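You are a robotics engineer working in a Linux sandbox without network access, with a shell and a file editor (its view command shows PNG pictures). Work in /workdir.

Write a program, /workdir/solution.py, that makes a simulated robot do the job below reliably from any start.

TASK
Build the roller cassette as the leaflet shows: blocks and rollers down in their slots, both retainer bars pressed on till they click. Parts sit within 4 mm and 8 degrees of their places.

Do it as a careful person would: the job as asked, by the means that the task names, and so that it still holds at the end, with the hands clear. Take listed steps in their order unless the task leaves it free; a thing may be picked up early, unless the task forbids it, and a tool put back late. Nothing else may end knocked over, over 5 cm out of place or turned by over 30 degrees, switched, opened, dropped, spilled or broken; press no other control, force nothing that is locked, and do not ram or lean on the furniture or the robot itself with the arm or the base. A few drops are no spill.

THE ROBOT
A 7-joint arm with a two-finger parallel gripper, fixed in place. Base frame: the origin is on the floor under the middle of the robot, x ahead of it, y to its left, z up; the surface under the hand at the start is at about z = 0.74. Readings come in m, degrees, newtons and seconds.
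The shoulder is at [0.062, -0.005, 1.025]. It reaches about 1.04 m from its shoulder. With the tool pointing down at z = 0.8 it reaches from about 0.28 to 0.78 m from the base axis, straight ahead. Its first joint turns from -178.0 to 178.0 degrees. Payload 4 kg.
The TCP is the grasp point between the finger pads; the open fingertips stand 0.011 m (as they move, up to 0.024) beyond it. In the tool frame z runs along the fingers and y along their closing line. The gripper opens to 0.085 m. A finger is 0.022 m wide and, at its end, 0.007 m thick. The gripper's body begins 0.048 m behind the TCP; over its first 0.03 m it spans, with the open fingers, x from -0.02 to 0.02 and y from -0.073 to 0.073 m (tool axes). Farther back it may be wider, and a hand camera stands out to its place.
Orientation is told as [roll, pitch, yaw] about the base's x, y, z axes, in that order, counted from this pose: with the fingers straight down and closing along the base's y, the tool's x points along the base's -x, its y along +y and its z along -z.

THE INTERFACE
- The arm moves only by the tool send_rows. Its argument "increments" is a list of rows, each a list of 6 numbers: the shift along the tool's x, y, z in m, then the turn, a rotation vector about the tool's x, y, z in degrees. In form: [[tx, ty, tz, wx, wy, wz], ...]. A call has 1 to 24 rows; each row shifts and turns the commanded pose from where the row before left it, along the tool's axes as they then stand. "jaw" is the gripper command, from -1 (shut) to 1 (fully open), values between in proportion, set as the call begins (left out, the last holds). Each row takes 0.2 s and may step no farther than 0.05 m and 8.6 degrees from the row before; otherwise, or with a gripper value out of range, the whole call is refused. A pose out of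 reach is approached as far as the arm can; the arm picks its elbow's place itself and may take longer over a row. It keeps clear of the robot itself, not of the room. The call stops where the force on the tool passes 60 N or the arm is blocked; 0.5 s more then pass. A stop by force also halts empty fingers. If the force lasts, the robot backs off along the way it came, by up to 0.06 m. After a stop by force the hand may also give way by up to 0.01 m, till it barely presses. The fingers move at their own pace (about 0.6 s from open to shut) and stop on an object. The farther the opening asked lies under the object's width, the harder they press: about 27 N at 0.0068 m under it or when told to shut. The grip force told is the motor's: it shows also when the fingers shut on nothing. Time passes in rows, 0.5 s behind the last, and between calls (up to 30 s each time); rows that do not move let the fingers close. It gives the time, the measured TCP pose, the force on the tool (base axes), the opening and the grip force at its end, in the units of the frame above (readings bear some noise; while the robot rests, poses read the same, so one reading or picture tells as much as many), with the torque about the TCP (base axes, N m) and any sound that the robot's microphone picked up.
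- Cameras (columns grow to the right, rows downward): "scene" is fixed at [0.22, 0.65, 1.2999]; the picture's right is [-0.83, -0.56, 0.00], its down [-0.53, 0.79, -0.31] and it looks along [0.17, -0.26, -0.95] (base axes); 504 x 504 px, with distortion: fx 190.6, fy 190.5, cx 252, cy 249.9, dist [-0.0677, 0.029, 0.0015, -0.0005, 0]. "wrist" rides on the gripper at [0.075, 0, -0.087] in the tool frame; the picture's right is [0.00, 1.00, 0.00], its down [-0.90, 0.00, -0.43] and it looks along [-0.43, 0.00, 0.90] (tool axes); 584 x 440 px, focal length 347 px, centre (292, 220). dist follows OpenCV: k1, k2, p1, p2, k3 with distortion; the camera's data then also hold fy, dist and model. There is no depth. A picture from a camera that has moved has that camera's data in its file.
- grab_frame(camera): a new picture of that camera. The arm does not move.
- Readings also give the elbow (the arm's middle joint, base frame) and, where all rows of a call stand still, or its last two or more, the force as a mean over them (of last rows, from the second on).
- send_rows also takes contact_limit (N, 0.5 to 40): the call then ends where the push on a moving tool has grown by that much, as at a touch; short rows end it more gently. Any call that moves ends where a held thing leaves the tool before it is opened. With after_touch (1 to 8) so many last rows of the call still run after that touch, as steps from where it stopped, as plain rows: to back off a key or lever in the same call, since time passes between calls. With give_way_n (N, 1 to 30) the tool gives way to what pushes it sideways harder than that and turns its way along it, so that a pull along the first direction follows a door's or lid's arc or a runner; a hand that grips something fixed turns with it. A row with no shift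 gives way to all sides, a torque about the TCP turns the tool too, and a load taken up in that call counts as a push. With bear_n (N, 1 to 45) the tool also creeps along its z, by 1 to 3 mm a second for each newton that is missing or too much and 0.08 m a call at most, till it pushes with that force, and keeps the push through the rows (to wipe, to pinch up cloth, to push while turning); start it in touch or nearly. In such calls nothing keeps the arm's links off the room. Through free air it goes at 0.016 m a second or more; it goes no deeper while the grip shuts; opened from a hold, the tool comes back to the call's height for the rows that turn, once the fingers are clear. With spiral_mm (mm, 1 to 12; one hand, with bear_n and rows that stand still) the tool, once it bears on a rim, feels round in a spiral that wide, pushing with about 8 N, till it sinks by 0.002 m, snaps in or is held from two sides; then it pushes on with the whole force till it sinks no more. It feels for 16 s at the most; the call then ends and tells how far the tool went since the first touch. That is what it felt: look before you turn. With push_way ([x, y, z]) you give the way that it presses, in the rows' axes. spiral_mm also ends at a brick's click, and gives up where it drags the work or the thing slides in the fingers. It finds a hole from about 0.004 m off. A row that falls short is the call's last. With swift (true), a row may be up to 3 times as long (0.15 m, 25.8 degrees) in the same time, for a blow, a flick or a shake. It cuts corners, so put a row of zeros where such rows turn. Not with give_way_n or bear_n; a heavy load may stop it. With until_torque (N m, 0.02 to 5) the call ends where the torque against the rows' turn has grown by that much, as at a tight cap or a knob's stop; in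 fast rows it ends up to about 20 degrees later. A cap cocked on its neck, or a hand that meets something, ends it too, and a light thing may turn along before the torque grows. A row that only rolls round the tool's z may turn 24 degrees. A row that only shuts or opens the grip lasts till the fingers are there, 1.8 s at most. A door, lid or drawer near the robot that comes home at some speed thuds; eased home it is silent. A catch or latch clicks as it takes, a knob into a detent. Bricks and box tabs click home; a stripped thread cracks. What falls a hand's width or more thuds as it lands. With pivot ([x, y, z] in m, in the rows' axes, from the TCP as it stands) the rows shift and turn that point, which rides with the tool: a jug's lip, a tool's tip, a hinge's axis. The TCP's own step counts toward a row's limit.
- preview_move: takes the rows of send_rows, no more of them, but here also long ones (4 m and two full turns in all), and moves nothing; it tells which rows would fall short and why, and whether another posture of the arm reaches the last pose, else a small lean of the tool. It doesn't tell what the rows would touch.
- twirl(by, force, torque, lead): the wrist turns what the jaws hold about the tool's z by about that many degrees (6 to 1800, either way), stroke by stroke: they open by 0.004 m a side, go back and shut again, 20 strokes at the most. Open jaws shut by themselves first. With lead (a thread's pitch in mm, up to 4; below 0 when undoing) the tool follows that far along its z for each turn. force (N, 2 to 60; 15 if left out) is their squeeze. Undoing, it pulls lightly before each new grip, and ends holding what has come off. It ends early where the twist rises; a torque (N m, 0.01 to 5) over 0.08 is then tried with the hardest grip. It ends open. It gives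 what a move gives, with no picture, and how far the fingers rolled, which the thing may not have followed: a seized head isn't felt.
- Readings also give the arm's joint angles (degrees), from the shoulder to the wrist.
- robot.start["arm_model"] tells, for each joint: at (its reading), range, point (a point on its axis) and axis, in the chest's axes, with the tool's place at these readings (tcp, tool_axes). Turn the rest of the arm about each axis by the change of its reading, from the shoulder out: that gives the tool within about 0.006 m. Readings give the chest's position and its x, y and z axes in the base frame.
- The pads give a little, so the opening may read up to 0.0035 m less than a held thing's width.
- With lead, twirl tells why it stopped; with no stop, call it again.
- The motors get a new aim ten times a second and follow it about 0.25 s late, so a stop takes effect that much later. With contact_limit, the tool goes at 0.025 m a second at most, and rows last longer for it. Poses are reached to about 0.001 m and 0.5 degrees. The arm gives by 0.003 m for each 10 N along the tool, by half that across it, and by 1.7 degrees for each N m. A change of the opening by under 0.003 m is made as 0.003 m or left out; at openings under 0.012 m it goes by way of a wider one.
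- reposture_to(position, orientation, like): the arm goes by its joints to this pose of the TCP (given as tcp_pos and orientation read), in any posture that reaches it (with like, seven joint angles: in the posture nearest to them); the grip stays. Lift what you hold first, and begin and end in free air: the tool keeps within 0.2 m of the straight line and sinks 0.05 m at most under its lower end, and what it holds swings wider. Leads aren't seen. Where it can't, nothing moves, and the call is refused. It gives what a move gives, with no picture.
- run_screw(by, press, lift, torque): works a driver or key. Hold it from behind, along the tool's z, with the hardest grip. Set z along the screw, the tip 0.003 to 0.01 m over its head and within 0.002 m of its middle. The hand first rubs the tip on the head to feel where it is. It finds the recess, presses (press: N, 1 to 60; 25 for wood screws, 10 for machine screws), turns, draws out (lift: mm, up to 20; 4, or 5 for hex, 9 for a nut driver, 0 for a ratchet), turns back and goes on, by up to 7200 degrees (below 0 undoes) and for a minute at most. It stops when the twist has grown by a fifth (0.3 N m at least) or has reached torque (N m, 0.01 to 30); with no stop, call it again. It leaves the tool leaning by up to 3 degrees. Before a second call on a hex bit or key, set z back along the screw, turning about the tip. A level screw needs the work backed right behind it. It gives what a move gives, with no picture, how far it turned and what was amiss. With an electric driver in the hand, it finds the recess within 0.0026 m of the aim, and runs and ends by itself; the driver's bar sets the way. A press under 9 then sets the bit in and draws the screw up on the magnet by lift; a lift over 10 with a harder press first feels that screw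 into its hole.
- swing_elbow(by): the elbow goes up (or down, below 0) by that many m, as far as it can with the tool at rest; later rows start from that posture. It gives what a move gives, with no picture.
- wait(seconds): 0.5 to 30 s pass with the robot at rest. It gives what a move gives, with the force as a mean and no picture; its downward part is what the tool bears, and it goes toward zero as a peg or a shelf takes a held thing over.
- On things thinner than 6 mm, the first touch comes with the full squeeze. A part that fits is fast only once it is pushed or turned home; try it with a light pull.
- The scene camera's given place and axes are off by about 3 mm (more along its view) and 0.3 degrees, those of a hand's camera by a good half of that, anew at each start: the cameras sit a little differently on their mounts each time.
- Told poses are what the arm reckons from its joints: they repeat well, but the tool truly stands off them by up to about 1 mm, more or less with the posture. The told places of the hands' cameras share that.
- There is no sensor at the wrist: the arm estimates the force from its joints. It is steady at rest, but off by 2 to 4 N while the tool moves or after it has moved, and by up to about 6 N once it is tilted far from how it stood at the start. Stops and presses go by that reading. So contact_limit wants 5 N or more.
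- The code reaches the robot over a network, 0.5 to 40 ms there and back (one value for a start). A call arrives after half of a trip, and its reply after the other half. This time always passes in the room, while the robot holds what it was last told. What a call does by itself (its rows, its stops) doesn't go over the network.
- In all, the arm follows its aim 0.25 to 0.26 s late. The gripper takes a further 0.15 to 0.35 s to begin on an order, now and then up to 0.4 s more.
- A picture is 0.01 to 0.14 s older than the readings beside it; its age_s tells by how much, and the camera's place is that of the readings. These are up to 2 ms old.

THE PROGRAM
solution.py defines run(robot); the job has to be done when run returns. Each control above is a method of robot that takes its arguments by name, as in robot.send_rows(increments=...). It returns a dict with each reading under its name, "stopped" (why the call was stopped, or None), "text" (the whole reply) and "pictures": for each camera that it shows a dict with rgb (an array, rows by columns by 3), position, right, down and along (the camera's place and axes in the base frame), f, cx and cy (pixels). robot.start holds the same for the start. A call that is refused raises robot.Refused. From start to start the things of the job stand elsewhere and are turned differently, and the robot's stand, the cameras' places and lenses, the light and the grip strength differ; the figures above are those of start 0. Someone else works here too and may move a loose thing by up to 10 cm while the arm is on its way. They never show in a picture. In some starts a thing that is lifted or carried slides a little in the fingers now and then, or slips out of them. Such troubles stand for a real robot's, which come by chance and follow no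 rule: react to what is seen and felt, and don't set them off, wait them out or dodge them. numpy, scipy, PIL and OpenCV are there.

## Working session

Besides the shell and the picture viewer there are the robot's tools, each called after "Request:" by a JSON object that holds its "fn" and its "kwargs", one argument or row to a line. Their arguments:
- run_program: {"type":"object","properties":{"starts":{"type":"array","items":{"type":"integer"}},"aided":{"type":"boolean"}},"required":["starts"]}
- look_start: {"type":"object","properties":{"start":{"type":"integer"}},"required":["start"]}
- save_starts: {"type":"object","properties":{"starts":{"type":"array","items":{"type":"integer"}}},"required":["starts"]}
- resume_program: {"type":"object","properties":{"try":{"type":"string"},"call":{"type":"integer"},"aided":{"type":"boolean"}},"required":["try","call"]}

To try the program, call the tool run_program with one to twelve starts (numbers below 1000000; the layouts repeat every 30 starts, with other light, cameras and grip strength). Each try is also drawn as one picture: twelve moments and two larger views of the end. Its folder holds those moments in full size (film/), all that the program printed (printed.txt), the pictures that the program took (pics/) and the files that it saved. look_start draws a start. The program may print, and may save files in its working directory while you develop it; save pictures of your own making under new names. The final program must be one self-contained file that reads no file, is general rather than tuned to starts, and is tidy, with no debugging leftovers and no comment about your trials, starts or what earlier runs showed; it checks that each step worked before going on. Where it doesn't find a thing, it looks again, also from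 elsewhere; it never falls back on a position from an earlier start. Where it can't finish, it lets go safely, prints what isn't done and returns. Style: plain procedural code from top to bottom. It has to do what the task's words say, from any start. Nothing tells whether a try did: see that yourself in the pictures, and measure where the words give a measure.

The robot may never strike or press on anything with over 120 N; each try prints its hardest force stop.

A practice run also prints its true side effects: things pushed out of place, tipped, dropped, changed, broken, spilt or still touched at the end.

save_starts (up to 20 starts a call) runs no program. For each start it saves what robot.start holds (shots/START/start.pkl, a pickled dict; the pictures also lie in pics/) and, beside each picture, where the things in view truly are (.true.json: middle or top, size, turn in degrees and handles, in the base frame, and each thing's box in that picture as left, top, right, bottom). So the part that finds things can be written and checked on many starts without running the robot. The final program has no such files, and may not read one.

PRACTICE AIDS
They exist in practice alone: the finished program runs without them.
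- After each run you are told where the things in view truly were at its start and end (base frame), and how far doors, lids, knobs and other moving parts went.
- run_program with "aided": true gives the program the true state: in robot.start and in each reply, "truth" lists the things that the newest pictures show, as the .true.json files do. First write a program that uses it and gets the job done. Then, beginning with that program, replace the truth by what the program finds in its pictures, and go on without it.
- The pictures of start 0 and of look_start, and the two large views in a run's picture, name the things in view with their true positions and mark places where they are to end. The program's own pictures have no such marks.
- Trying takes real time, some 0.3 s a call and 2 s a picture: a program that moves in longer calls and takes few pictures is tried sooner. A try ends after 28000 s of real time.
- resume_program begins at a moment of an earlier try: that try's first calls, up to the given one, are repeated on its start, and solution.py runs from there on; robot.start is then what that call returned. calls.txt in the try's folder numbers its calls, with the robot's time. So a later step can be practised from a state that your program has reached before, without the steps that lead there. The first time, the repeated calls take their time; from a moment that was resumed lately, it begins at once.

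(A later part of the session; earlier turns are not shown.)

```bash
cd /workdir; cat src/a_geometry.py src/b_vision.py
```

```text
"""Builds the roller cassette in the leaflet's order: low blocks, metal rollers, tall blocks,
rubber rollers, the adhesive roll and the two retainer bars.

Things are found by fitting edge models to the hand camera's pictures. Poses are 4 x 4 matrices
in metres, angles are degrees, and the shapes are given in millimetres. A block's x runs along
its notch, a bar's y along its length, and the x of a roller or the frame along the roller axis.
"""
from itertools import product
from types import SimpleNamespace

import cv2
import numpy as np
from scipy.fft import fft2, ifft2
from scipy.ndimage import gaussian_filter
from scipy.spatial import ConvexHull
from scipy.spatial.transform import Rotation

MM = 0.001
SIDES = (-1, 1)


# ---------------------------------------------------------------- poses

def pose(x=0.0, y=0.0, z=0.0, yaw=0.0, pitch=0.0, roll=0.0):
    T = np.eye(4)
    T[:3, :3] = Rotation.from_euler("xyz", [roll, pitch, yaw], degrees=True).as_matrix()
    T[:3, 3] = x, y, z
    return T


def screw(step):
    """The pose for a shift and a rotation vector in degrees."""
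    T = pose(*step[:3])
    T[:3, :3] = Rotation.from_rotvec(step[3:], degrees=True).as_matrix()
    return T


def step_between(A, B):
    """The shift and rotation vector, in A's axes, that lead to B."""
    D = inverse(A) @ B
    return np.r_[D[:3, 3], Rotation.from_matrix(D[:3, :3]).as_rotvec(degrees=True)]


def inverse(T):
    return np.linalg.inv(T)


def apply(T, points):
    return np.asarray(points) @ T[:3, :3].T + T[:3, 3]


def norm(v):
    return np.linalg.norm(v, axis=-1)


def wrap(angle):
    return (angle + 180) % 360 - 180


def heading(v):
    return np.degrees(np.arctan2(v[1], v[0]))


def turned(T, rotation, point):
    """The pose, turned about a point by a rotation vector in the base's axes."""
    return pose(*point) @ screw(np.r_[0, 0, 0, rotation]) @ pose(*-np.asarray(point)) @ T


def rotation_onto(a, b):
    """The rotation vector that turns one direction onto another."""
    return Rotation.align_vectors([b], [a])[0].as_rotvec(degrees=True)


def apart(A, B):
    """The distance between two poses, seen from above."""
    return norm(A[:2, 3] - B[:2, 3])


DOWN = pose(pitch=180)


# ---------------------------------------------------------------- shapes

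def slab(x, y, z, top_x=None, top_y=None):
    """The corners of a box, whose top may be narrowed to a chamfer."""
    rings = ((x, y, z[0]), (top_x or x, top_y or y, z[1]))
    return MM * np.array([[sorted(xs)[i], sorted(ys)[j], height] for xs, ys, height in rings
                          for i, j in ((0, 0), (1, 0), (1, 1), (0, 1))])


def ring(x, radius, count):
    angles = np.arange(count) * 2 * np.pi / count
    return np.c_[np.full(count, x), radius * np.cos(angles), radius * np.sin(angles)]


def faces_of(corners):
    return np.unique(ConvexHull(corners).equations.round(7), axis=0)


def outside_by(solids, points):
    """How far each point lies outside the nearest of some convex solids."""
    return np.min([(points @ f[:, :3].T + f[:, 3]).max(1) for f in solids], axis=0)


def build_model(slabs=(), rods=(), spacing=1.5, pins=()):
    """A thing made of slabs and of rods along x (from, to, radius), with points on its edges."""
    spacing, rods = spacing * MM, np.array(rods) * MM
    hulls = list(slabs) + [np.r_[ring(a, r, 16), ring(b, r, 16)] for a, b, r in rods]
    solids = [faces_of(hull) for hull in hulls]
    points, tangents = [], []
    for corners, i in product(slabs, range(4)):
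        for a, b in (corners[[i, (i + 1) % 4]], corners[[i + 4, (i + 1) % 4 + 4]], corners[[i, i + 4]]):
            count = int(norm(b - a) / spacing + 0.3)
            points += [a + (b - a) * (k + 0.5) / count for k in range(count)]
            tangents += [(b - a) / norm(b - a)] * count
    for a, b, radius in rods:
        for x in (a, b):
            rim = ring(x, radius, int(2 * np.pi * radius / spacing))
            points += list(rim)
            tangents += list(np.cross([1, 0, 0], rim) / radius)
    points, tangents = np.array(points), np.array(tangents)
    # Seams where two solids meet flush, and buried edges, don't show.
    u = np.cross(tangents, [0.31, 0.57, 0.76])
    u /= norm(u)[:, None]
    v = np.cross(tangents, u)
    filled = sum(outside_by(solids, points + 0.1 * MM * (u * np.cos(a) + v * np.sin(a))) < 0
                 for a in np.arange(24) * np.pi / 12)
    shown = (abs(filled - 12) > 1) & (filled < 23)
    hulls += pins
    corners = np.concatenate(hulls)
    return SimpleNamespace(hulls=hulls, solids=[faces_of(hull) for hull in hulls], rods=rods, spacing=spacing,
                           points=points[shown], tangents=tangents[shown], low=corners.min(0), high=corners.max(0))


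def frame_model():
    slabs = [slab((-110, 110), (-60, 60), (0, 9))]
    for s in SIDES:
        x = (80 * s, 90 * s)
        slabs.append(slab(x, (-12, 12), (9, 65.5)))
        for q in SIDES:
            slabs.append(slab(x, (12 * q, 30 * q), (9, 13.5)))
            for a, b, foot in ((30, 50, 9), (4.35, 12, 65.5)):
                slabs.append(slab(x, (a * q, b * q), (foot, 83.5)))
                slabs.append(slab(x, (a * q, b * q), (83.5, 85.5), (81.8 * s, 88.2 * s),
                                  ((a + 1.8) * q, (b - 1.8) * q)))
    pins = [slab((82.5 * s, 87.5 * s), (37.5 * q, 42.5 * q), (85.5, 96)) for s, q in product(SIDES, SIDES)]
    return build_model(slabs, spacing=2, pins=pins)


def block_model(floor, height):
    slabs = []
    for x, half in (((-9.4, -5.25), 13), ((-5.25, 5.25), 8.65), ((5.25, 9.4), 13)):
        slabs.append(slab(x, (-half, half), (0, floor)))
        for q in SIDES:
            y = (4.3 * q, half * q)
            slabs.append(slab(x, y, (floor, height - 1.5)))
            slabs.append(slab(x, y, (height - 1.5, height), x, (5.8 * q, half * q)))
    return build_model(slabs, spacing=1.2)


def roller_model(half, radius, collar):
    return build_model(rods=[(-half, half, radius), (-97.3, 97.3, 3.8),
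                             (collar - 3.2, collar, 6.3), (-collar, 3.2 - collar, 6.3)])


def cradle_model():
    slabs = [slab((-97, 97), (-132.5, 132.5), (0, 6))]
    ends = [-132.5] + [y + 4.5 * s for y in CRADLE_SEATS for s in SIDES] + [132.5]
    for s in SIDES:
        slabs.append(slab((83 * s, 91 * s), (-132.5, 132.5), (6, 26)))
        slabs += [slab((83 * s, 91 * s), ends[k:k + 2], (26, 32)) for k in range(0, len(ends), 2)]
    return build_model(slabs, spacing=3)


def leaflet_model():
    card = apply(pose(z=2 * MM, roll=60), slab((-213, 213), (0, 305), (-2, 0)))
    return build_model([card], spacing=6)


CRADLE_SEATS = (-108.5, -58.5, -8.5, 41.5, 101.5)
MODELS = {
    "frame": frame_model(),
    "cradle": cradle_model(),
    "leaflet": leaflet_model(),
    "low block": block_model(6.3, 14.2),
    "tall block": block_model(16.6, 26.3),
    "metal roller": roller_model(55, 11.85, 73.8),
    "rubber roller": roller_model(55, 11.85, 73.8),
    "adhesive roll": roller_model(52.3, 21.85, 78.5),
    "retainer bar": build_model([slab((-8, 8), (-49.8, 49.8), (0, 11)), slab((-7.4, 7.4), (-24.6, 24.6), (11, 18))]),
}


def thing(kind, T):
    return SimpleNamespace(kind=kind, model=MODELS[kind], pose=T, seen_from=np.inf)


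def fingertip(gap):
    """How far the fingertips stand beyond the TCP; they swing on an arc."""
    return np.sqrt(0.0575 ** 2 - (gap / 2 - 0.0057) ** 2) - 0.033


def finger_slabs(gap):
    """The pads, knuckles and links of both fingers, in the tool's axes."""
    y, tip = gap / 2 / MM, fingertip(gap) / MM
    slabs = []
    for s in SIDES:
        slabs.append(slab((-11, 11), (y * s, (y + 7) * s), (tip - 38, tip)))
        slabs.append(slab((-14, 14), ((y + 3) * s, (y + 32) * s), (tip - 52, tip - 5),
                          (-8, 8), ((y + 5) * s, (y + 10) * s)))
        slabs.append(slab((-20, 20), (8 * s, 68 * s), (-75, tip - 42), (-20, 20), ((y + 3) * s, (y + 31) * s)))
    return slabs


# ---------------------------------------------------------------- pictures

def camera_pose(picture):
    T = pose(*picture["position"])
    T[:3, :3] = Rotation.from_matrix(np.c_[picture["right"], picture["down"], picture["along"]]).as_matrix()
    return T


def make_view(picture, camera, tool=None, gap=None):
    """A picture without distortion, with its place, its edge field and the part that the fingers leave free."""
    f, cx, cy = picture["f"], picture["cx"] - 0.5, picture["cy"] - 0.5
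    image = picture["rgb"].astype(np.float32)
    if "dist" in picture:
        lens = np.array([[f, 0, cx], [0, picture["fy"], cy], [0, 0, 1]])
        image = cv2.undistort(image, lens, np.array(picture["dist"], float), None,
                              np.array([[f, 0, cx], [0, f, cy], [0, 0, 1]]))
    image = cv2.GaussianBlur(image, (0, 0), 0.7)
    view = SimpleNamespace(image=image, camera=camera, tool=tool, f=f, centre=np.array([cx, cy]),
                           field=edge_field(image), inside=np.zeros(image.shape[:2], np.uint8))
    view.inside[4:-4, 4:-4] = 1
    fingers = np.zeros_like(view.inside)
    for corners in [] if tool is None else finger_slabs(gap):
        outline = project(view, apply(tool, corners)).round().astype(np.int32)
        cv2.fillConvexPoly(fingers, cv2.convexHull(outline), 1)
    view.free = view.inside * (1 - cv2.dilate(fingers, np.ones((5, 5), np.uint8)))
    return view


def edge_field(image):
    """Per pixel, the edge's normal at twice its angle; clear edges have length 1, grain nearly 0."""
    gradient = cv2.Sobel(image, cv2.CV_32F, 1, 0) + 1j * cv2.Sobel(image, cv2.CV_32F, 0, 1)
    power = (abs(gradient) ** 2).sum(2)
    field = (gradient ** 2).sum(2) / (power + 6 * np.median(power) + 40)
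    return np.dstack([field.real, field.imag]).astype(np.float32)


def project(view, points):
    local = apply(inverse(view.camera), points)
    return view.centre + view.f * local[..., :2] / np.maximum(local[..., 2:], 1e-3)


def onto_level(view, pixels, z):
    """Where the rays through some pixels meet the level z."""
    flat = (np.asarray(pixels, float) - view.centre) / view.f
    rays = np.concatenate([flat, np.ones_like(flat[..., :1])], -1) @ view.camera[:3, :3].T
    return view.camera[:3, 3] + rays * (z - view.camera[2, 3]) / np.minimum(rays[..., 2:], -1e-3)


def sample(image, pixels, how=cv2.INTER_LINEAR):
    """The image at a table of pixel positions; zero beyond its border."""
    return cv2.remap(image, pixels.astype(np.float32), None, how)


def unmasked(mask, pixels):
    return sample(mask, pixels[None], cv2.INTER_NEAREST)[0] > 0


def hidden_by(model, points, eye):
    hidden = np.zeros(len(points), bool)
    for faces in model.solids:
        here = points @ faces[:, :3].T + faces[:, 3] + 0.05 * MM
        slope = faces[:, :3] @ eye + faces[:, 3] + 0.05 * MM - here
        crossing = -here / np.where(abs(slope) < 1e-12, 1e-12, slope)
        hidden |= np.where(slope < 0, crossing, 0).max(1).clip(0) < np.where(slope > 0, crossing, 1).min(1).clip(None, 1)
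    return hidden


def visible_edges(view, model, T, others=(), held=False):
    """The model's edge points that the view shows, with their pixels, normals and weights."""
    eye = apply(inverse(T), view.camera[:3, 3])
    points, tangents = [model.points], [model.tangents]
    for a, b, radius in model.rods:
        x = np.arange(a + model.spacing / 2, b, model.spacing)
        for s in SIDES:
            angle = np.arctan2(eye[2], eye[1]) + s * np.arccos(min(1, radius / norm(eye[1:])))
            points.append(np.c_[x, np.tile(radius * np.array([np.cos(angle), np.sin(angle)]), (len(x), 1))])
            tangents.append(np.tile([1.0, 0, 0], (len(x), 1)))
    points, tangents = np.concatenate(points), np.concatenate(tangents)
    world = apply(T, points)
    pixels = project(view, world)
    shown = unmasked(view.inside if held else view.free, pixels) & ~hidden_by(model, points, eye)
    for other in others:
        back = inverse(other.pose)
        shown[shown] = ~hidden_by(other.model, apply(back, world[shown]), apply(back, view.camera[:3, 3]))
    points, pixels = points[shown], pixels[shown]
    along = project(view, apply(T, points + 0.01 * model.spacing * tangents[shown])) - pixels
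    length = norm(along) + 1e-9
    return SimpleNamespace(points=points, pixels=pixels, normals=along[:, ::-1] * [-1, 1] / length[:, None],
                           weights=np.minimum(100 * length / 3, 1))


def agreement(field, edges, shifts):
    """For each shift in pixels, how well the picture's edges lie along the model's (up to 1)."""
    if edges.weights.sum() < 5:
        return np.zeros(len(shifts))
    nx, ny = edges.normals.T
    wanted = np.c_[nx * nx - ny * ny, 2 * nx * ny] * edges.weights[:, None] / edges.weights.sum()
    return (sample(field, edges.pixels[None] + np.asarray(shifts)[:, None]) * wanted).sum((1, 2))


def score(view, model, T, others=(), held=False):
    return agreement(view.field, visible_edges(view, model, T, others, held), [[0, 0]])[0]


def nearest_edges(image, pixels, normals, span):
    """How far along its normal the picture's edge lies from each pixel, and how strong it is."""
    steps = np.arange(-span - 1.5, span + 1.6, 0.5)
    line = pixels[:, None] + steps[None, :, None] * normals[:, None]
    sideways = (normals[:, ::-1] * [-1, 1])[:, None]
    profile = sum(sample(image, line + k * sideways, cv2.INTER_CUBIC) for k in (-1, 0, 1)) / 3
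    slope = norm(profile[:, 2:] - profile[:, :-2])
    before, here, after, steps = slope[:, :-2], slope[:, 1:-1], slope[:, 2:], steps[2:-2]
    merit = ((here >= before) & (here > after)) * np.sqrt(here) * np.exp(-0.5 * (steps / (0.6 * span)) ** 2)
    best = np.arange(len(pixels)), merit.argmax(1)
    bend = np.minimum(before[best] - 2 * here[best] + after[best], -1e-6)
    return steps[best[1]] + 0.25 * (before[best] - after[best]) / bend, here[best] * (merit[best] > 0)


def fit(view, model, start, freedom, others=(), held=False, spans=(4, 3, 2, 1.5, 1.5)):
    """Draws a pose onto the picture's edges.

    freedom tells how far it may be expected to lie from start: mm along, then degrees about its own axes.
    """
    scale = np.array(freedom, float) * [MM, MM, MM, 1, 1, 1]
    x = np.zeros(6)
    for span in spans:
        edges = visible_edges(view, model, start @ screw(x * scale), others, held)
        if len(edges.points) < 10:
            break
        offsets, strength = nearest_edges(view.image, edges.pixels, edges.normals, span)
        trust = edges.weights * np.clip((strength - 2) / 10, 0, 1) ** 2

        def misses(x):
            pixels = project(view, apply(start @ screw(x * scale), edges.points))
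            return ((pixels - edges.pixels) * edges.normals).sum(1) - offsets

        for _ in range(2):
            r = misses(x)
            J = np.stack([(misses(x + 1e-3 * e) - r) / 1e-3 for e in np.eye(6)], 1)
            w = trust / (1 + (r / (0.3 * span)) ** 2)
            x = x - np.linalg.solve(J.T @ (J * w[:, None]) + np.eye(6), J.T @ (w * r) + x)
    return start @ screw(x * scale)


def calibrate(view, gap):
    """The camera's true place on the tool, from the edges of the wide open finger pads."""
    y = gap / 2 / MM
    lines = [((11, 6.6, -24), (11, 6.6, -13), 8), ((11, 1.53, -24), (11, 1.53, 7.5), 20),
             ((11, 2.1, -24.85), (11, 6, -24.85), 6), ((11, 2.1, 9.1), (11, 6, 9.1), 6),
             ((-10.9, 0, -8), (-10.9, 0, 6), 12), ((11, 6.6, 4), (11, 6.6, 8), 5)]
    points, tangents = [], []
    for (a, b, count), s in product(lines, SIDES):
        a, b = (np.add(end, [0, y, 0]) * [1, s, 1] * MM for end in (a, b))
        points += list(np.linspace(a, b, count))
        tangents += [(b - a) / norm(b - a)] * count
    pads = SimpleNamespace(points=np.array(points), tangents=np.array(tangents), solids=[], rods=[], spacing=2 * MM)
    tries = [fit(view, pads, view.tool @ pose(x, 0, z), (2, 2, 2, 0.15, 0.15, 0.15), held=True,
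                 spans=(8, 6, 4, 3, 2, 1.5, 1.5)) for x, z in product((-2 * MM, 0, 2 * MM), repeat=2)]
    seen = max(tries, key=lambda T: score(view, pads, T, held=True))
    return inverse(seen) @ view.camera, score(view, pads, seen, held=True)


# ---------------------------------------------------------------- finding the large things

def level_field(views, z, x, y):
    """The edges of some views as they would lie on the level z, over a grid."""
    total, count = 0, 0
    for view in views:
        pixels = project(view, np.dstack([x, y, np.full_like(x, z)]))
        free = sample(view.free, pixels, cv2.INTER_NEAREST)
        field = sample(view.field, pixels)
        normal = np.sqrt(field[..., 0] + 1j * field[..., 1])
        by_y, by_x = np.gradient(pixels, axis=(0, 1))
        on_level = sum(unit * (normal.real * g[..., 0] + normal.imag * g[..., 1])
                       for unit, g in ((1, by_x), (1j, by_y)))
        total = total + free * (on_level * abs(normal) / (abs(on_level) + 1e-9)) ** 2
        count = count + free
    return gaussian_filter(total / np.maximum(count, 1), 1.3).astype(np.complex64)


def rectangle(x, y, z):
    corners = [(x[0], y[0]), (x[1], y[0]), (x[1], y[1]), (x[0], y[1])]
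    return [(corners[i], corners[(i + 1) % 4], z) for i in range(4)]


# The level lines (from, to, height) by which each large thing is sought.
SIGNATURES = {
    "frame": rectangle((-110, 110), (-60, 60), 9) + [
        line for s, q in product(SIDES, SIDES) for y, z in (((30, 50), 84), ((4, 12), 84), ((12, 30), 13))
        for line in 2 * rectangle((80 * s, 90 * s), (y[0] * q, y[1] * q), z)],
    "cradle": [((x, -132), (x, 132), 31) for x in (-91, -83, 83, 91)] + [
        line for y, r in zip(CRADLE_SEATS, (12, 12, 12, 12, 23)) for line in 2 * rectangle((-55, 55), (y - r, y + r), 31)],
    "leaflet": [((-213, y / 2), (213, y / 2), round(2 + 0.866 * y)) for y in (0, 0, 9, 92, 176, 259, 305)] + [
        ((x, y / 2 - 10), (x, y / 2 + 10), round(2 + 0.866 * y)) for x in (-213, -68, 68, 213) for y in (9, 92, 176, 259)],
}


def seek_large(views, lines, table, middle, within, yaws, count=6):
    """The likeliest poses of a pattern of lines on the table, within some distance of a point."""
    cell, size = 3.5 * MM, 64 * int((within + 0.25) / 0.112 + 0.8)
    steps = (np.arange(2 * size) - size) * cell / 2
    x, y = np.meshgrid(middle[0] + steps, middle[1] + steps)
    spectra = {z: fft2(level_field(views, table + z * MM, x, y)[::2, ::2]) for z in {z for _, _, z in lines}}
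    found = []
    allowed = np.hypot(x - middle[0], y - middle[1])[::2, ::2] < within
    for yaw in yaws:
        kernels = {z: np.zeros((size, size), np.complex64) for z in spectra}
        for a, b, z in lines:
            a, b = (complex(*end) * np.exp(1j * np.radians(yaw)) * MM / cell for end in (a, b))
            parts = int(abs(b - a) * 2) + 1
            spots = a + (b - a) * (np.arange(parts) + 0.5) / parts
            np.add.at(kernels[z], (spots.imag.round().astype(int), spots.real.round().astype(int)),
                      -(b - a) ** 2 / abs(b - a) / parts)
        votes = ifft2(sum(spectra[z] * fft2(kernels[z]).conj() for z in spectra)).real * allowed
        row, column = np.unravel_index(votes.argmax(), votes.shape)
        found.append((votes.max(), pose(middle[0] + steps[2 * column], middle[1] + steps[2 * row], table, yaw)))
    best = []
    for _, T in sorted(found, key=lambda entry: -entry[0]):
        if all(apart(T, U) > 0.01 or abs(step_between(T, U)[5]) > 8 for U in best):
            best.append(T)
    return best[:count]
```

```bash
cd /workdir; cat src/b_vision2.py src/c_motion.py
```

```text
# ---------------------------------------------------------------- finding the loose parts

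ON_TABLE = (10, 10, 0.5, 0.1, 0.1, 15)

# The ways a part can lie on the table (pitch, roll), each with the turn after which it repeats.
RESTS = {
    "block": [(0, 0, 180), (0, 180, 180), (90, 0, 360), (0, 90, 360)],
    "bar": [(0, 0, 180), (0, 180, 180), (90, 0, 360)],
}


def family(kind):
    return "block" if "block" in kind else "bar" if "bar" in kind else "roller"


def middle_of(part):
    return apply(part.pose, (part.model.low + part.model.high) / 2)


def corners_of(part):
    return apply(part.pose, list(product(*zip(part.model.low, part.model.high))))


def resting(model, pitch, roll):
    """The model's pose when it lies that way on a level, with its middle above the origin."""
    T = pose(pitch=pitch, roll=roll)
    corners = apply(T, list(product(*zip(model.low, model.high))))
    return pose(*-corners.mean(0)[:2], -corners[:, 2].min()) @ T


def upright_freedom(T, freedom):
    """A freedom told in level axes, in the axes of a part that lies on any of its sides."""
    return np.r_[abs(T[:3, :3].T) @ freedom[:3], abs(T[:3, :3].T) @ freedom[3:]]


def silhouette(view, things):
    mask = np.zeros(view.free.shape, np.uint8)
    for item in things:
        for hull in item.model.hulls:
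            corners = apply(item.pose, hull)
            if apply(inverse(view.camera), corners)[:, 2].min() > 0.005:
                outline = project(view, corners).clip(-9000, 9000).round().astype(np.int32)
                cv2.fillConvexPoly(mask, cv2.convexHull(outline), 1)
    return cv2.dilate(mask, np.ones((5, 5), np.uint8))


def blobs(view, table, known):
    """Patches that are paler, redder or darker than the table round them, with their areas on it."""
    bare = (view.free > 0) & (silhouette(view, known) == 0)
    if bare.mean() < 0.02:
        return []
    filled = np.where(bare[..., None], view.image, np.median(view.image[bare], axis=0))
    small = cv2.resize(filled, None, fx=0.25, fy=0.25, interpolation=cv2.INTER_AREA).astype(np.uint8)
    window = 2 * int(0.011 * view.f / (view.camera[2, 3] - table)) + 1
    ground = cv2.resize(cv2.medianBlur(small, max(window, 5)), view.free.shape[::-1])
    red, green, _ = np.moveaxis((view.image + 8) / (ground + 8.0), 2, 0)
    reddish = (green < 0.62 * red) & (red > 0.7)
    found = []
    for shade, mask in (("pale", green > 1.17), ("red", reddish), ("dark", (red < 0.66) & ~reddish)):
        span = 2 * int(window / 5) + 1 if shade == "pale" else 3
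        mask = cv2.morphologyEx((mask & bare).astype(np.uint8), cv2.MORPH_CLOSE, np.ones((span, span), np.uint8))
        for contour in cv2.findContours(mask, cv2.RETR_EXTERNAL, cv2.CHAIN_APPROX_SIMPLE)[0]:
            outline = onto_level(view, cv2.convexHull(contour)[:, 0], table + 0.013)[:, :2] / MM
            middle, sides, _ = cv2.minAreaRect(outline.astype(np.float32))
            found.append((shade, np.array(middle) * MM, min(sides), max(sides)))
    return found


def evidence(view, part, others, held=False):
    """Counts the part's edges that the picture shows against those that it lacks."""
    edges = visible_edges(view, part.model, part.pose, others, held)
    return (agreement(view.field, edges, [[0, 0]])[0] - 0.3) * edges.weights.sum()


def match(view, kind, starts, within, freedom, others, held=False, count=4):
    """The part that best explains the picture, sought from some poses and up to some mm beside them."""
    model = MODELS[kind]
    per_mm = view.f * MM / norm(view.camera[:3, 3] - starts[0][:3, 3])
    soft = cv2.GaussianBlur(view.field, (0, 0), max(0.7, 0.4 * per_mm))
    steps = np.arange(-within, within + 0.1, max(0.8, 1 / per_mm)) * per_mm
    shifts, tries = np.array(list(product(steps, steps))), []
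    for T in starts:
        edges = visible_edges(view, model, T, others if held else (), held)
        votes = agreement(soft, edges, shifts)
        middle = middle_of(thing(kind, T))
        moved = onto_level(view, project(view, middle) + shifts[votes.argmax()], middle[2]) - middle
        tries.append((votes.max() * np.sqrt(edges.weights.sum()), pose(*moved) @ T))
    spans = [max(1.5, k * per_mm) for k in (1.5, 1.2, 0.8, 0.5, 0.5)]
    options = [thing(kind, fit(view, model, T, freedom, others, held, spans))
               for _, T in sorted(tries, key=lambda entry: -entry[0])[:count]]
    for option in options:
        option.quality = score(view, model, option.pose, others, held)
        option.evidence = evidence(view, option, others, held)
    return max(options, key=lambda option: option.quality if held else option.evidence)


def match_lying(view, part, yaws, others):
    """Seeks a part near where it is thought to lie, at these turns about the upright."""
    starts = [turned(part.pose, [0, 0, yaw], middle_of(part)) for yaw in yaws]
    return match(view, part.kind, starts, 8, upright_freedom(part.pose, ON_TABLE), others)


def loose_parts(view, table, known, rests):
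    """The blocks and bars that a view shows on the table, apart from the known things."""
    found = []
    for shade, spot, width, length in blobs(view, table, known):
        kind = {"pale": "low block", "red": "tall block", "dark": "retainer bar"}[shade]
        fitting = 10 < width < 40 and 80 < length < 125 if shade == "dark" else 12 < width < 42 and 18 < length < 62
        if fitting and 0.28 < norm(spot) < 0.98 and norm(spot - view.camera[:2, 3]) < view.camera[2, 3] - table:
            options = [match_lying(view, thing(kind, pose(*spot, table) @ resting(MODELS[kind], pitch, roll)),
                                   range(0, period, 4 if shade == "dark" else 10), known)
                       for pitch, roll, period in RESTS[family(kind)][:rests]]
            part = max(options, key=lambda option: option.evidence)
            if part.quality > 0.42:
                found.append(part)
    return found


# ---------------------------------------------------------------- moving

WRIST = 0.3095
ARM_REACH = 0.729
CARRY_HEIGHT = 0.155


class Unfinished(Exception):
    pass


def tool_pose(reading):
    roll, pitch, yaw = reading["orientation"]
    return pose(*reading["tcp_pos"], yaw, pitch, roll) @ DOWN


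def bearing(job, T):
    """The direction of a pose from the shoulder."""
    return heading(T[:3, 3] - job.shoulder)


def radius(job, T):
    return norm(T[:2, 3] - job.shoulder[:2])


def stretch(job, T):
    """The distance from shoulder to wrist that a tool pose asks for."""
    return norm(apply(T, [0, 0, -WRIST]) - job.shoulder)


def twist(job, T):
    """Roughly the last joint's angle for a tool pose."""
    return wrap(heading(T[:3, 1]) + 90 - bearing(job, T))


def drawn_in(job, T, distance):
    """The pose, shifted toward the robot by some distance."""
    return pose(*(job.shoulder[:2] - T[:2, 3]) * max(distance, 0) / radius(job, T)) @ T


def within_reach(job, T):
    while stretch(job, T) > ARM_REACH and radius(job, T) > 0.3:
        T = drawn_in(job, T, max(stretch(job, T) - ARM_REACH, MM))
    return T


def leaned(job, T):
    """The pose, leaned toward the robot about the fingertips as far as is needed to reach it."""
    axis = np.cross(T[:3, 3] - job.shoulder, [0, 0, 1])
    for _ in range(100):
        if stretch(job, T) <= ARM_REACH:
            break
        T = turned(T, 0.2 * axis / norm(axis), apply(T, [0, 0, 0.02]))
    return T


def station(job, direction, distance, height, facing):
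    """A tool pose above the table, with the camera standing that far round from straight outward."""
    return pose(*job.shoulder[:2], job.table, direction) @ pose(distance, 0, height, facing) @ DOWN


def follow(job, poses, **options):
    """Sends the tool through poses, one to a row. Tells whether it got through."""
    for first in range(0, len(poses), 24):
        batch = poses[first:first + 24]
        rows = [step_between(A, B).round(6).tolist() for A, B in zip([job.aim] + batch, batch)]
        job.reading = job.robot.send_rows(increments=rows, **options)
        job.tool = tool_pose(job.reading)
        job.clicked |= any(word in str(job.reading.get("heard")) for word in ("snap", "click"))
        miss = step_between(batch[-1], job.tool)
        if job.reading["stopped"] or norm(miss[:3]) > 0.02 or norm(miss[3:]) > 4:
            job.aim = job.tool
            return False
        # In free air the tool stands where it was sent, under load it gives way.
        loaded = norm(job.reading["contact_force"]) > 5
        job.aim = batch[-1] if loaded else batch[-1] @ screw(miss * [1, 1, 1, 0.4, 0.4, 0.4])
    return True


def line(A, B, stride=0.03):
    step = step_between(A, B)
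    count = int(max(norm(step[:3]) / stride, norm(step[3:]) / 7)) + 1
    return [A @ screw(step * (k + 1) / count) for k in range(count)]


def arc(job, A, B):
    """Poses round the robot from A to B, turning the way that the last joint allows."""
    joint = job.reading["joint angles"][6]
    turn = twist(job, B) - joint - wrap(twist(job, A) - joint)
    swing = wrap(bearing(job, B) - bearing(job, A))

    def swung(T, share):
        return turned(turned(T, [0, 0, turn * share], T[:3, 3]), [0, 0, swing * share], job.shoulder)

    rest = step_between(A, swung(B, -1))
    count = int(max((np.radians(abs(swing)) * 0.7 + norm(rest[:3])) / 0.04,
                    (abs(swing + turn) + norm(rest[3:])) / 7, abs(turn) / 8)) + 1
    return [swung(A @ screw(rest * (k + 1) / count), (k + 1) / count) for k in range(count)]


def move(job, T, stride=0.03, **options):
    return follow(job, line(job.aim, T, stride) + [T], **options)


def settle(job, T):
    """Goes to a pose in free air and takes up what the joints lag behind."""
    for _ in range(4):
        move(job, T, 0.02)
        miss = step_between(job.tool, T)
        if norm(miss[:3]) < 0.4 * MM and norm(miss[3:]) < 0.35:
            break


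def travel(job, T, **options):
    """Goes to a pose at a height that clears the frame, and keeps in from the leaflet on the way."""
    def raised(U):
        return within_reach(job, pose(z=max(0, job.table + CARRY_HEIGHT - U[2, 3])) @ U)

    start, end = raised(job.aim), raised(T)
    middle = [start, end]
    if apart(start, end) > 0.06 or norm(step_between(start, end)[3:]) > 30:
        middle = [drawn_in(job, U, radius(job, U) - 0.58) for U in middle]
    path = line(job.aim, start) + line(start, middle[0]) + arc(job, *middle) + line(middle[1], end)
    path = [B for A, B in zip([job.aim] + path, path) if not np.allclose(A, B, atol=1e-4)]
    if follow(job, path + [end], **options) and lower(job, T, 12):
        return move(job, T)
    move(job, raised(job.aim))
    return False


def lower(job, T, force):
    """Moves in a straight line till it touches. Tells whether it got there untouched."""
    return follow(job, line(job.aim, T, 0.005), contact_limit=force)


def set_jaw(job, gap):
    """Brings the fingers to an opening, or onto what lies between them."""
    follow(job, [job.aim], jaw=jaw_for(gap))
    return job.reading["finger_gap"]


def jaw_for(gap):
    return float(np.clip(gap / 0.0428 - 1, -1, 1))


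def look(job):
    picture = job.robot.grab_frame(camera="wrist")["pictures"]["wrist"]
    return make_view(picture, job.tool @ job.mount, job.tool, job.reading["finger_gap"])


def begin(robot):
    start, picture = robot.start, robot.start["pictures"]["wrist"]
    job = SimpleNamespace(robot=robot, reading=start, tool=tool_pose(start), aim=tool_pose(start), table=0.7385,
                          frame=None, cradle=None, leaflet=None, loose=[], placed=[], ground=[], held=None,
                          clicked=False)
    chest = np.eye(4)
    chest[:3, :3], chest[:3, 3] = np.transpose(start["chest axes"]), start["chest position"]
    joints = start["arm_model"]["point"]
    job.shoulder = apply(chest, [joints[0][0], joints[0][1], joints[1][2]])
    view = make_view(picture, camera_pose(picture), job.tool, start["finger_gap"])
    job.mount, quality = calibrate(view, start["finger_gap"])
    return job
```

```bash
cd /workdir; cat src/d_know.py src/e_plan.py
```

```text
# ---------------------------------------------------------------- keeping track of things

def assembled(job):
    return [thing(kind, job.frame.pose @ seat) for kind, seat in job.placed]


def all_things(job, but=None):
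    things = [job.frame, job.cradle, job.leaflet] + assembled(job) + job.loose
    return [item for item in things if item is not None and item is not but]


def shown_share(view, item, others=()):
    """How much of a thing's edges the view shows, of those that face the camera."""
    middle = middle_of(item) - view.camera[:3, 3]
    aimed = SimpleNamespace(**vars(view))
    aimed.free, aimed.f = np.ones_like(view.free), view.f / 3
    aimed.camera = turned(view.camera, rotation_onto(view.camera[:3, 2], middle), view.camera[:3, 3])
    whole = len(visible_edges(aimed, item.model, item.pose).points)
    return len(visible_edges(view, item.model, item.pose, others).points) / max(whole, 1)


def find_large(job, views, kind, middle, within, yaws, others=()):
    options = []
    for T in seek_large(views, SIGNATURES[kind], job.table, middle, within, yaws):
        view = max(views, key=lambda view: visible_edges(view, MODELS[kind], T).weights.sum())
        item = thing(kind, fit(view, MODELS[kind], T, ON_TABLE, others, spans=(6, 5, 4, 3, 2, 1.5, 1.5)))
        options.append((evidence(view, item, others), item))
    merit, item = max(options, key=lambda option: option[0])
    return item if merit > 10 else None


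def shine(views, roller):
    """How bright a roller's body gets in some views, against the pictures as a whole."""
    points = apply(roller.pose, MM * np.array(list(product(range(-45, 46, 5), range(-7, 8, 2), [0]))))
    shades = []
    for view in views:
        pixels = project(view, points)
        shades += list(sample(view.image, pixels[None])[0, unmasked(view.free, pixels), 1] / np.median(view.image[..., 1]))
    return np.percentile(shades or [0], 80)


def cradle_rollers(job, views):
    """The rollers in the cradle: the thick roll in the end seat, and of the rest the darker two are rubber."""
    rollers = [thing("metal roller", job.cradle.pose @ pose(0, y * MM, 0.030)) for y in CRADLE_SEATS]
    by_shade = sorted(rollers[:4], key=lambda roller: shine(views, roller))
    kinds = ["rubber roller"] * 2 + ["metal roller"] * 2 + ["adhesive roll"]
    return [thing(kind, roller.pose) for kind, roller in zip(kinds, by_shade + rollers[4:])]


def note_parts(job, view, rests=1, hand=()):
    """Brings the list of loose parts up to date with a view."""
    for part in list(job.loose):
        others = all_things(job, part) + list(hand)
        distance = norm(middle_of(part) - view.camera[:3, 3])
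        if distance > 0.5 or shown_share(view, part, others) < 0.6:
            continue
        seen = match_lying(view, part, (0, -10, 10) if family(part.kind) == "block" else (0, -2, 2, -4, 4), others)
        if seen.quality < (0.3 if family(part.kind) == "roller" else 0.38):
            if distance < max(1.2 * part.seen_from, 0.3):
                job.loose = [other for other in job.loose if other is not part]
        elif distance < max(part.seen_from, 0.25):
            part.pose, part.seen_from = seen.pose, distance
    for part in loose_parts(view, job.table, all_things(job) + list(hand), rests):
        middle = middle_of(part)
        if min(outside_by(item.model.solids, apply(inverse(item.pose), [middle]))[0] for item in all_things(job)) > 0.008:
            part.seen_from = norm(middle - view.camera[:3, 3])
            job.loose.append(part)


def survey(job):
    """Finds the frame, the cradle, the leaflet and the loose parts."""
    picture = job.robot.start["pictures"]["scene"]
    scene = make_view(picture, camera_pose(picture))
    middle = onto_level(scene, scene.centre, job.table)
    cradle = seek_large([scene], SIGNATURES["cradle"], job.table, middle, 0.5, np.arange(0, 360, 2))[0]
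    first, views = bearing(job, cradle), []
    middle = station(job, first - 20, 0.5, 0, 0)[:2, 3]
    for offsets, facing in (((18, -7, -32, -57), -90), ((-70, -45, -20, 5, 30, 55), 90)):
        for offset in offsets:
            travel(job, station(job, first + offset, 0.56, 0.33, facing), jaw=1)
            views.append(look(job))
        job.frame = find_large(job, views, "frame", middle, 0.45, np.arange(0, 180, 2))
        job.cradle = find_large(job, views, "cradle", middle, 0.5, np.arange(0, 360, 2))
        if job.frame and job.cradle:
            break
    else:
        raise Unfinished("the frame or the cradle was not found")
    direction = bearing(job, job.frame.pose)
    for offset in (0, -25, 25):
        job.leaflet = find_large(job, views, "leaflet", station(job, direction, 0.8, 0, 0)[:2, 3], 0.3,
                                 direction - 90 + np.arange(-50, 50, 1.5))
        if job.leaflet:
            break
        travel(job, station(job, direction + offset, 0.55, 0.3, 180))
        views.append(look(job))
    job.loose = cradle_rollers(job, views)
    for view in views:
        note_parts(job, view)
    job.ground = [corner[:2] for item in (job.frame, job.cradle) for corner in corners_of(item)]


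def search(job, kind):
    """Looks over the table from several places till a part of this kind is seen."""
    direction = bearing(job, job.frame.pose)
    for facing, height in ((-90, 0.28), (90, 0.22)):
        for offset in sorted(np.arange(-65, 50, 22), key=lambda offset: abs(direction + offset - bearing(job, job.tool))):
            travel(job, station(job, direction + offset, 0.55, height, facing), jaw=1)
            note_parts(job, look(job), rests=4)
            if any(part.kind == kind for part in job.loose):
                return
    raise Unfinished(f"no {kind} was found")


def locate_frame(job, view, hand=()):
    """Fits the frame anew. Tells whether it still stands about where it did."""
    others = assembled(job) + list(hand)
    T = fit(view, job.frame.model, job.frame.pose, (5, 5, 1, 0.1, 0.1, 3), others, spans=(8, 6, 4, 3, 2, 1.5, 1.5))
    if score(view, job.frame.model, T, others) < 0.25:
        return False
    job.frame.pose = pose(*T[:3, 3], heading(T[:3, 0]))
    return True


def refind_frame(job):
    for facing in (-90, 90, 180):
        travel(job, station(job, bearing(job, job.frame.pose), min(radius(job, job.frame.pose), 0.58), 0.3, facing))
        yaws = heading(job.frame.pose[:3, 0]) + np.arange(-90, 90, 2)
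        frame = find_large(job, [look(job)], "frame", job.frame.pose[:2, 3], 0.15, yaws, in_hand(job))
        if frame:
            job.frame = frame
            return
    raise Unfinished("the frame was not found again")


def in_hand(job):
    return [thing(job.held.kind, job.tool @ job.held.offset)] if job.held else []


def measure_hold(job, view):
    """Fits the held part between the fingers, where it may have slid or swung. Tells how well it was seen."""
    held, part = job.held, in_hand(job)[0]
    fingers = SimpleNamespace(pose=job.tool, model=SimpleNamespace(solids=[faces_of(s) for s in finger_slabs(held.width)]))
    along_tool = abs(held.offset[:3, :3].T)
    freedom = np.r_[along_tool @ [0.4, 0.4, 0.6], along_tool @ [0.4, 1, 0.6]]
    swings = np.array([0, -1, 1, -2, 2]) * (6 if family(part.kind) == "block" else 3)
    slid = [pose(z=-sink * MM) @ turned(part.pose, swing * job.tool[:3, 1], middle_of(part))
            for sink, swing in product(range(-4, 13), swings)]
    # The camera judges distance poorly, so a change of place is believed only where it explains the picture better.
    options = [(match(view, part.kind, starts, within, freedom, [fingers], True), doubt)
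               for starts, within, doubt in (([part.pose], 0, 0), (slid, 0, 0.04), (slid[::2], 5, 0.1))]
    seen, _ = max(options, key=lambda option: option[0].quality - option[1])
    held.offset = inverse(job.tool) @ seen.pose
    return seen.quality


# ---------------------------------------------------------------- planning grips

# The hand's body and its camera, in the tool's axes.
HAND = [slab((-40, 40), (-45, 45), (-200, -66)), slab((40, 110), (-30, 30), (-130, -75))]
FINGER_PLAY = 0.006
HOVER = 0.065


def surface_points(corners):
    counts = [int(norm(corners[k] - corners[0]) / 0.005) + 2 for k in (1, 3, 4)]
    grid = np.array(list(product(*(np.linspace(0, 1, count) for count in counts))))
    u, v, w = grid[((grid == 0) | (grid == 1)).any(1)].T
    weights = np.array([(1 - u) * (1 - v), u * (1 - v), u * v, (1 - u) * v])
    return np.r_[weights * (1 - w), weights * w].T @ corners


def hand_points(gap):
    return np.concatenate([surface_points(corners) for corners in finger_slabs(gap) + HAND])


def clearance(points, things):
    """The least distance between some points and some things, up to 15 mm."""
    least = 0.015
    for item in things:
        local = apply(inverse(item.pose), points)
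        near = local[((local > item.model.low - least) & (local < item.model.high + least)).all(1)]
        if len(near):
            least = min(least, outside_by(item.model.solids, near).min())
    return least


def is_upright(part):
    return family(part.kind) == "roller" or part.pose[2, 2] > 0.9


def pick_pose(job, part, grip):
    """Where the tool takes a part: the pads' ends round its middle, as low as the table allows."""
    yaw = heading(grip.side * part.pose[:3, grip.axis]) - 90
    T = pose(*middle_of(part), yaw) @ pose(roll=grip.roll) @ pose(pitch=grip.pitch) @ DOWN
    T = T @ pose(z=(0.010 if family(part.kind) == "roller" else 0.007) - fingertip(grip.width))
    lowest = apply(T, np.concatenate(finger_slabs(grip.width + 2 * FINGER_PLAY)))[:, 2].min()
    return pose(z=max(0, job.table + 0.0025 - lowest)) @ T


def hold_offset(part, grip, pick):
    """The part's pose in the tool's axes, once it lies flat against the pads."""
    level = np.cross(grip.side * part.pose[:3, grip.axis], [0, 0, 1])
    return inverse(pick) @ turned(part.pose, grip.roll * level / norm(level), middle_of(part))


def grips(part, pitches, rolls):
    """The ways to close the fingers across a part, the most upright first."""
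    size = part.model.high - part.model.low
    axes = [axis for axis in range(3) if size[axis] < 0.05 and abs(part.pose[2, axis]) < 0.5]
    return [SimpleNamespace(axis=axis, side=side, pitch=pitch, roll=roll, width=size[axis],
                            cost=abs(pitch) + abs(roll) * (0.5 if family(part.kind) == "roller" else 3))
            for axis, side, pitch, roll in product(axes, SIDES, pitches, rolls)]


def awkwardness(job, T):
    """What a tool pose costs for nearing the last joint's stop; infinite where the arm can't take it."""
    if abs(twist(job, T)) > 160 or stretch(job, pose(z=0.012) @ T) > ARM_REACH + MM:
        return np.inf
    return 0.1 * max(0, abs(twist(job, T)) - 100)


def room_to_pick(job, part, grip):
    pick, points = pick_pose(job, part, grip), hand_points(grip.width + 2 * FINGER_PLAY)
    if apply(pick, np.concatenate(HAND))[:, 2].min() < job.table + 0.008:
        return 0
    hover = pick @ pose(z=-HOVER)
    return min(clearance(apply(T, points), all_things(job, part))
               for T in (pick, pick @ pose(z=-HOVER / 2), hover, pose(z=0.04) @ hover))


def best_plan(options, room):
    """The cheapest option, counting a lack of room as a cost too."""
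    best, least = None, np.inf
    for option in sorted(options, key=lambda option: option.cost):
        if option.cost >= least:
            break
        space = room(option)
        cost = option.cost + 3 * max(0, 7 - space / MM)
        if space > 1.5 * MM and cost < least:
            best, least = option, cost
    return best


def plan_for_seat(job, part, seat):
    """A grip that takes the part where it lies and fits it into its seat, if there is one."""
    if not is_upright(part):
        return None
    roller, options = family(part.kind) == "roller", []
    for grip in grips(part, range(-24, 25, 3) if roller else (-6, -3, 0, 3, 6), range(-24, 25, 4) if roller else (0,)):
        pick = pick_pose(job, part, grip)
        if grip.axis != int(roller) or awkwardness(job, pick) == np.inf:
            continue
        for half_turn in (0, 180):
            goal = seat @ pose(yaw=half_turn)
            T = job.frame.pose @ goal @ inverse(hold_offset(part, grip, pick))
            lean = norm(step_between(T, leaned(job, T))[3:])
            cost = grip.cost + awkwardness(job, pick) + awkwardness(job, leaned(job, pose(z=0.012) @ T) @ pose(z=0.012))
            cost += 3 * lean + 0.01 * abs(twist(job, T) - twist(job, pick))
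            options.append(SimpleNamespace(grip=grip, seat=goal, tool=T, cost=cost))

    def room(option):
        points = apply(option.tool, hand_points(option.grip.width + 0.005))
        at_seat = clearance(points, all_things(job, part))
        return min(at_seat + 2 * MM, room_to_pick(job, part, option.grip)) if at_seat > 0 else 0

    return best_plan(options, room)


def free_spot(job, part):
    """The most open place on the part of the table that things are known to stand on."""
    ground = np.array(job.ground + [middle_of(item)[:2] for item in job.loose])
    edges = ConvexHull(ground).equations
    spots = np.array(list(product(*(np.arange(low, high, 0.01) for low, high in zip(ground.min(0), ground.max(0))))))
    distance = norm(spots - job.shoulder[:2])
    spots = spots[((spots @ edges[:, :2].T + edges[:, 2]).max(1) < -0.01) & (distance > 0.36) & (distance < 0.66)]
    space = np.full(len(spots), 0.09)
    for item in all_things(job, part):
        corners = corners_of(item)
        outline = ConvexHull(corners[:, :2]).equations
        tallness = min(corners[:, 2].max() - job.table, 0.09)
        space = np.minimum(space, (spots @ outline[:, :2].T + outline[:, 2]).max(1) - 0.6 * tallness)
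    return spots[np.argmax(space - 0.02 * norm(spots - part.pose[:2, 3]))]


def plan_for_table(job, part):
    """A grip that brings the part to an open place within easy reach, tipping it toward upright if it has fallen."""
    options = []
    for tip in (0,) if is_upright(part) else (90, -90, 0):
        for grip in grips(part, range(-30, 31, 5) if tip == 0 else (-0.5 * tip, -0.6 * tip, -0.4 * tip), range(-20, 21, 4)):
            tipped = turned(part.pose, tip * grip.side * part.pose[:3, grip.axis], middle_of(part))
            if tip == 0 or tipped[2, 2] > part.pose[2, 2] + 0.5:
                cost = grip.cost + awkwardness(job, pick_pose(job, part, grip)) + 200 * (tip == 0)
                options.append(SimpleNamespace(grip=grip, seat=None, rest=tipped, cost=cost))
    return best_plan(options, lambda option: room_to_pick(job, part, option.grip))


def put_pose(job, part, rest):
    """Where the tool sets the held part down on an open place, resting as told."""
    spot, held, options = free_spot(job, part), job.held, []
    points = np.r_[hand_points(held.width + 2 * FINGER_PLAY),
                   apply(held.offset, np.concatenate([surface_points(hull) for hull in box_of(part)]))]
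    for yaw in range(0, 360, 15):
        T = pose(yaw=yaw) @ rest
        T = pose(*spot - middle_of(thing(part.kind, T))[:2]) @ T @ inverse(held.offset)
        T = pose(z=job.table - apply(T, points)[:, 2].min()) @ T
        cost = awkwardness(job, T) + 0.02 * abs(twist(job, T) - twist(job, job.tool))
        options.append(SimpleNamespace(tool=T, cost=cost))
    best = best_plan(options, lambda option: clearance(apply(option.tool, points), all_things(job, part)) - 5 * MM)
    if best is None:
        raise Unfinished("there is no room on the table")
    return best.tool


def box_of(part):
    return [slab(*zip(part.model.low / MM, part.model.high / MM))]
```

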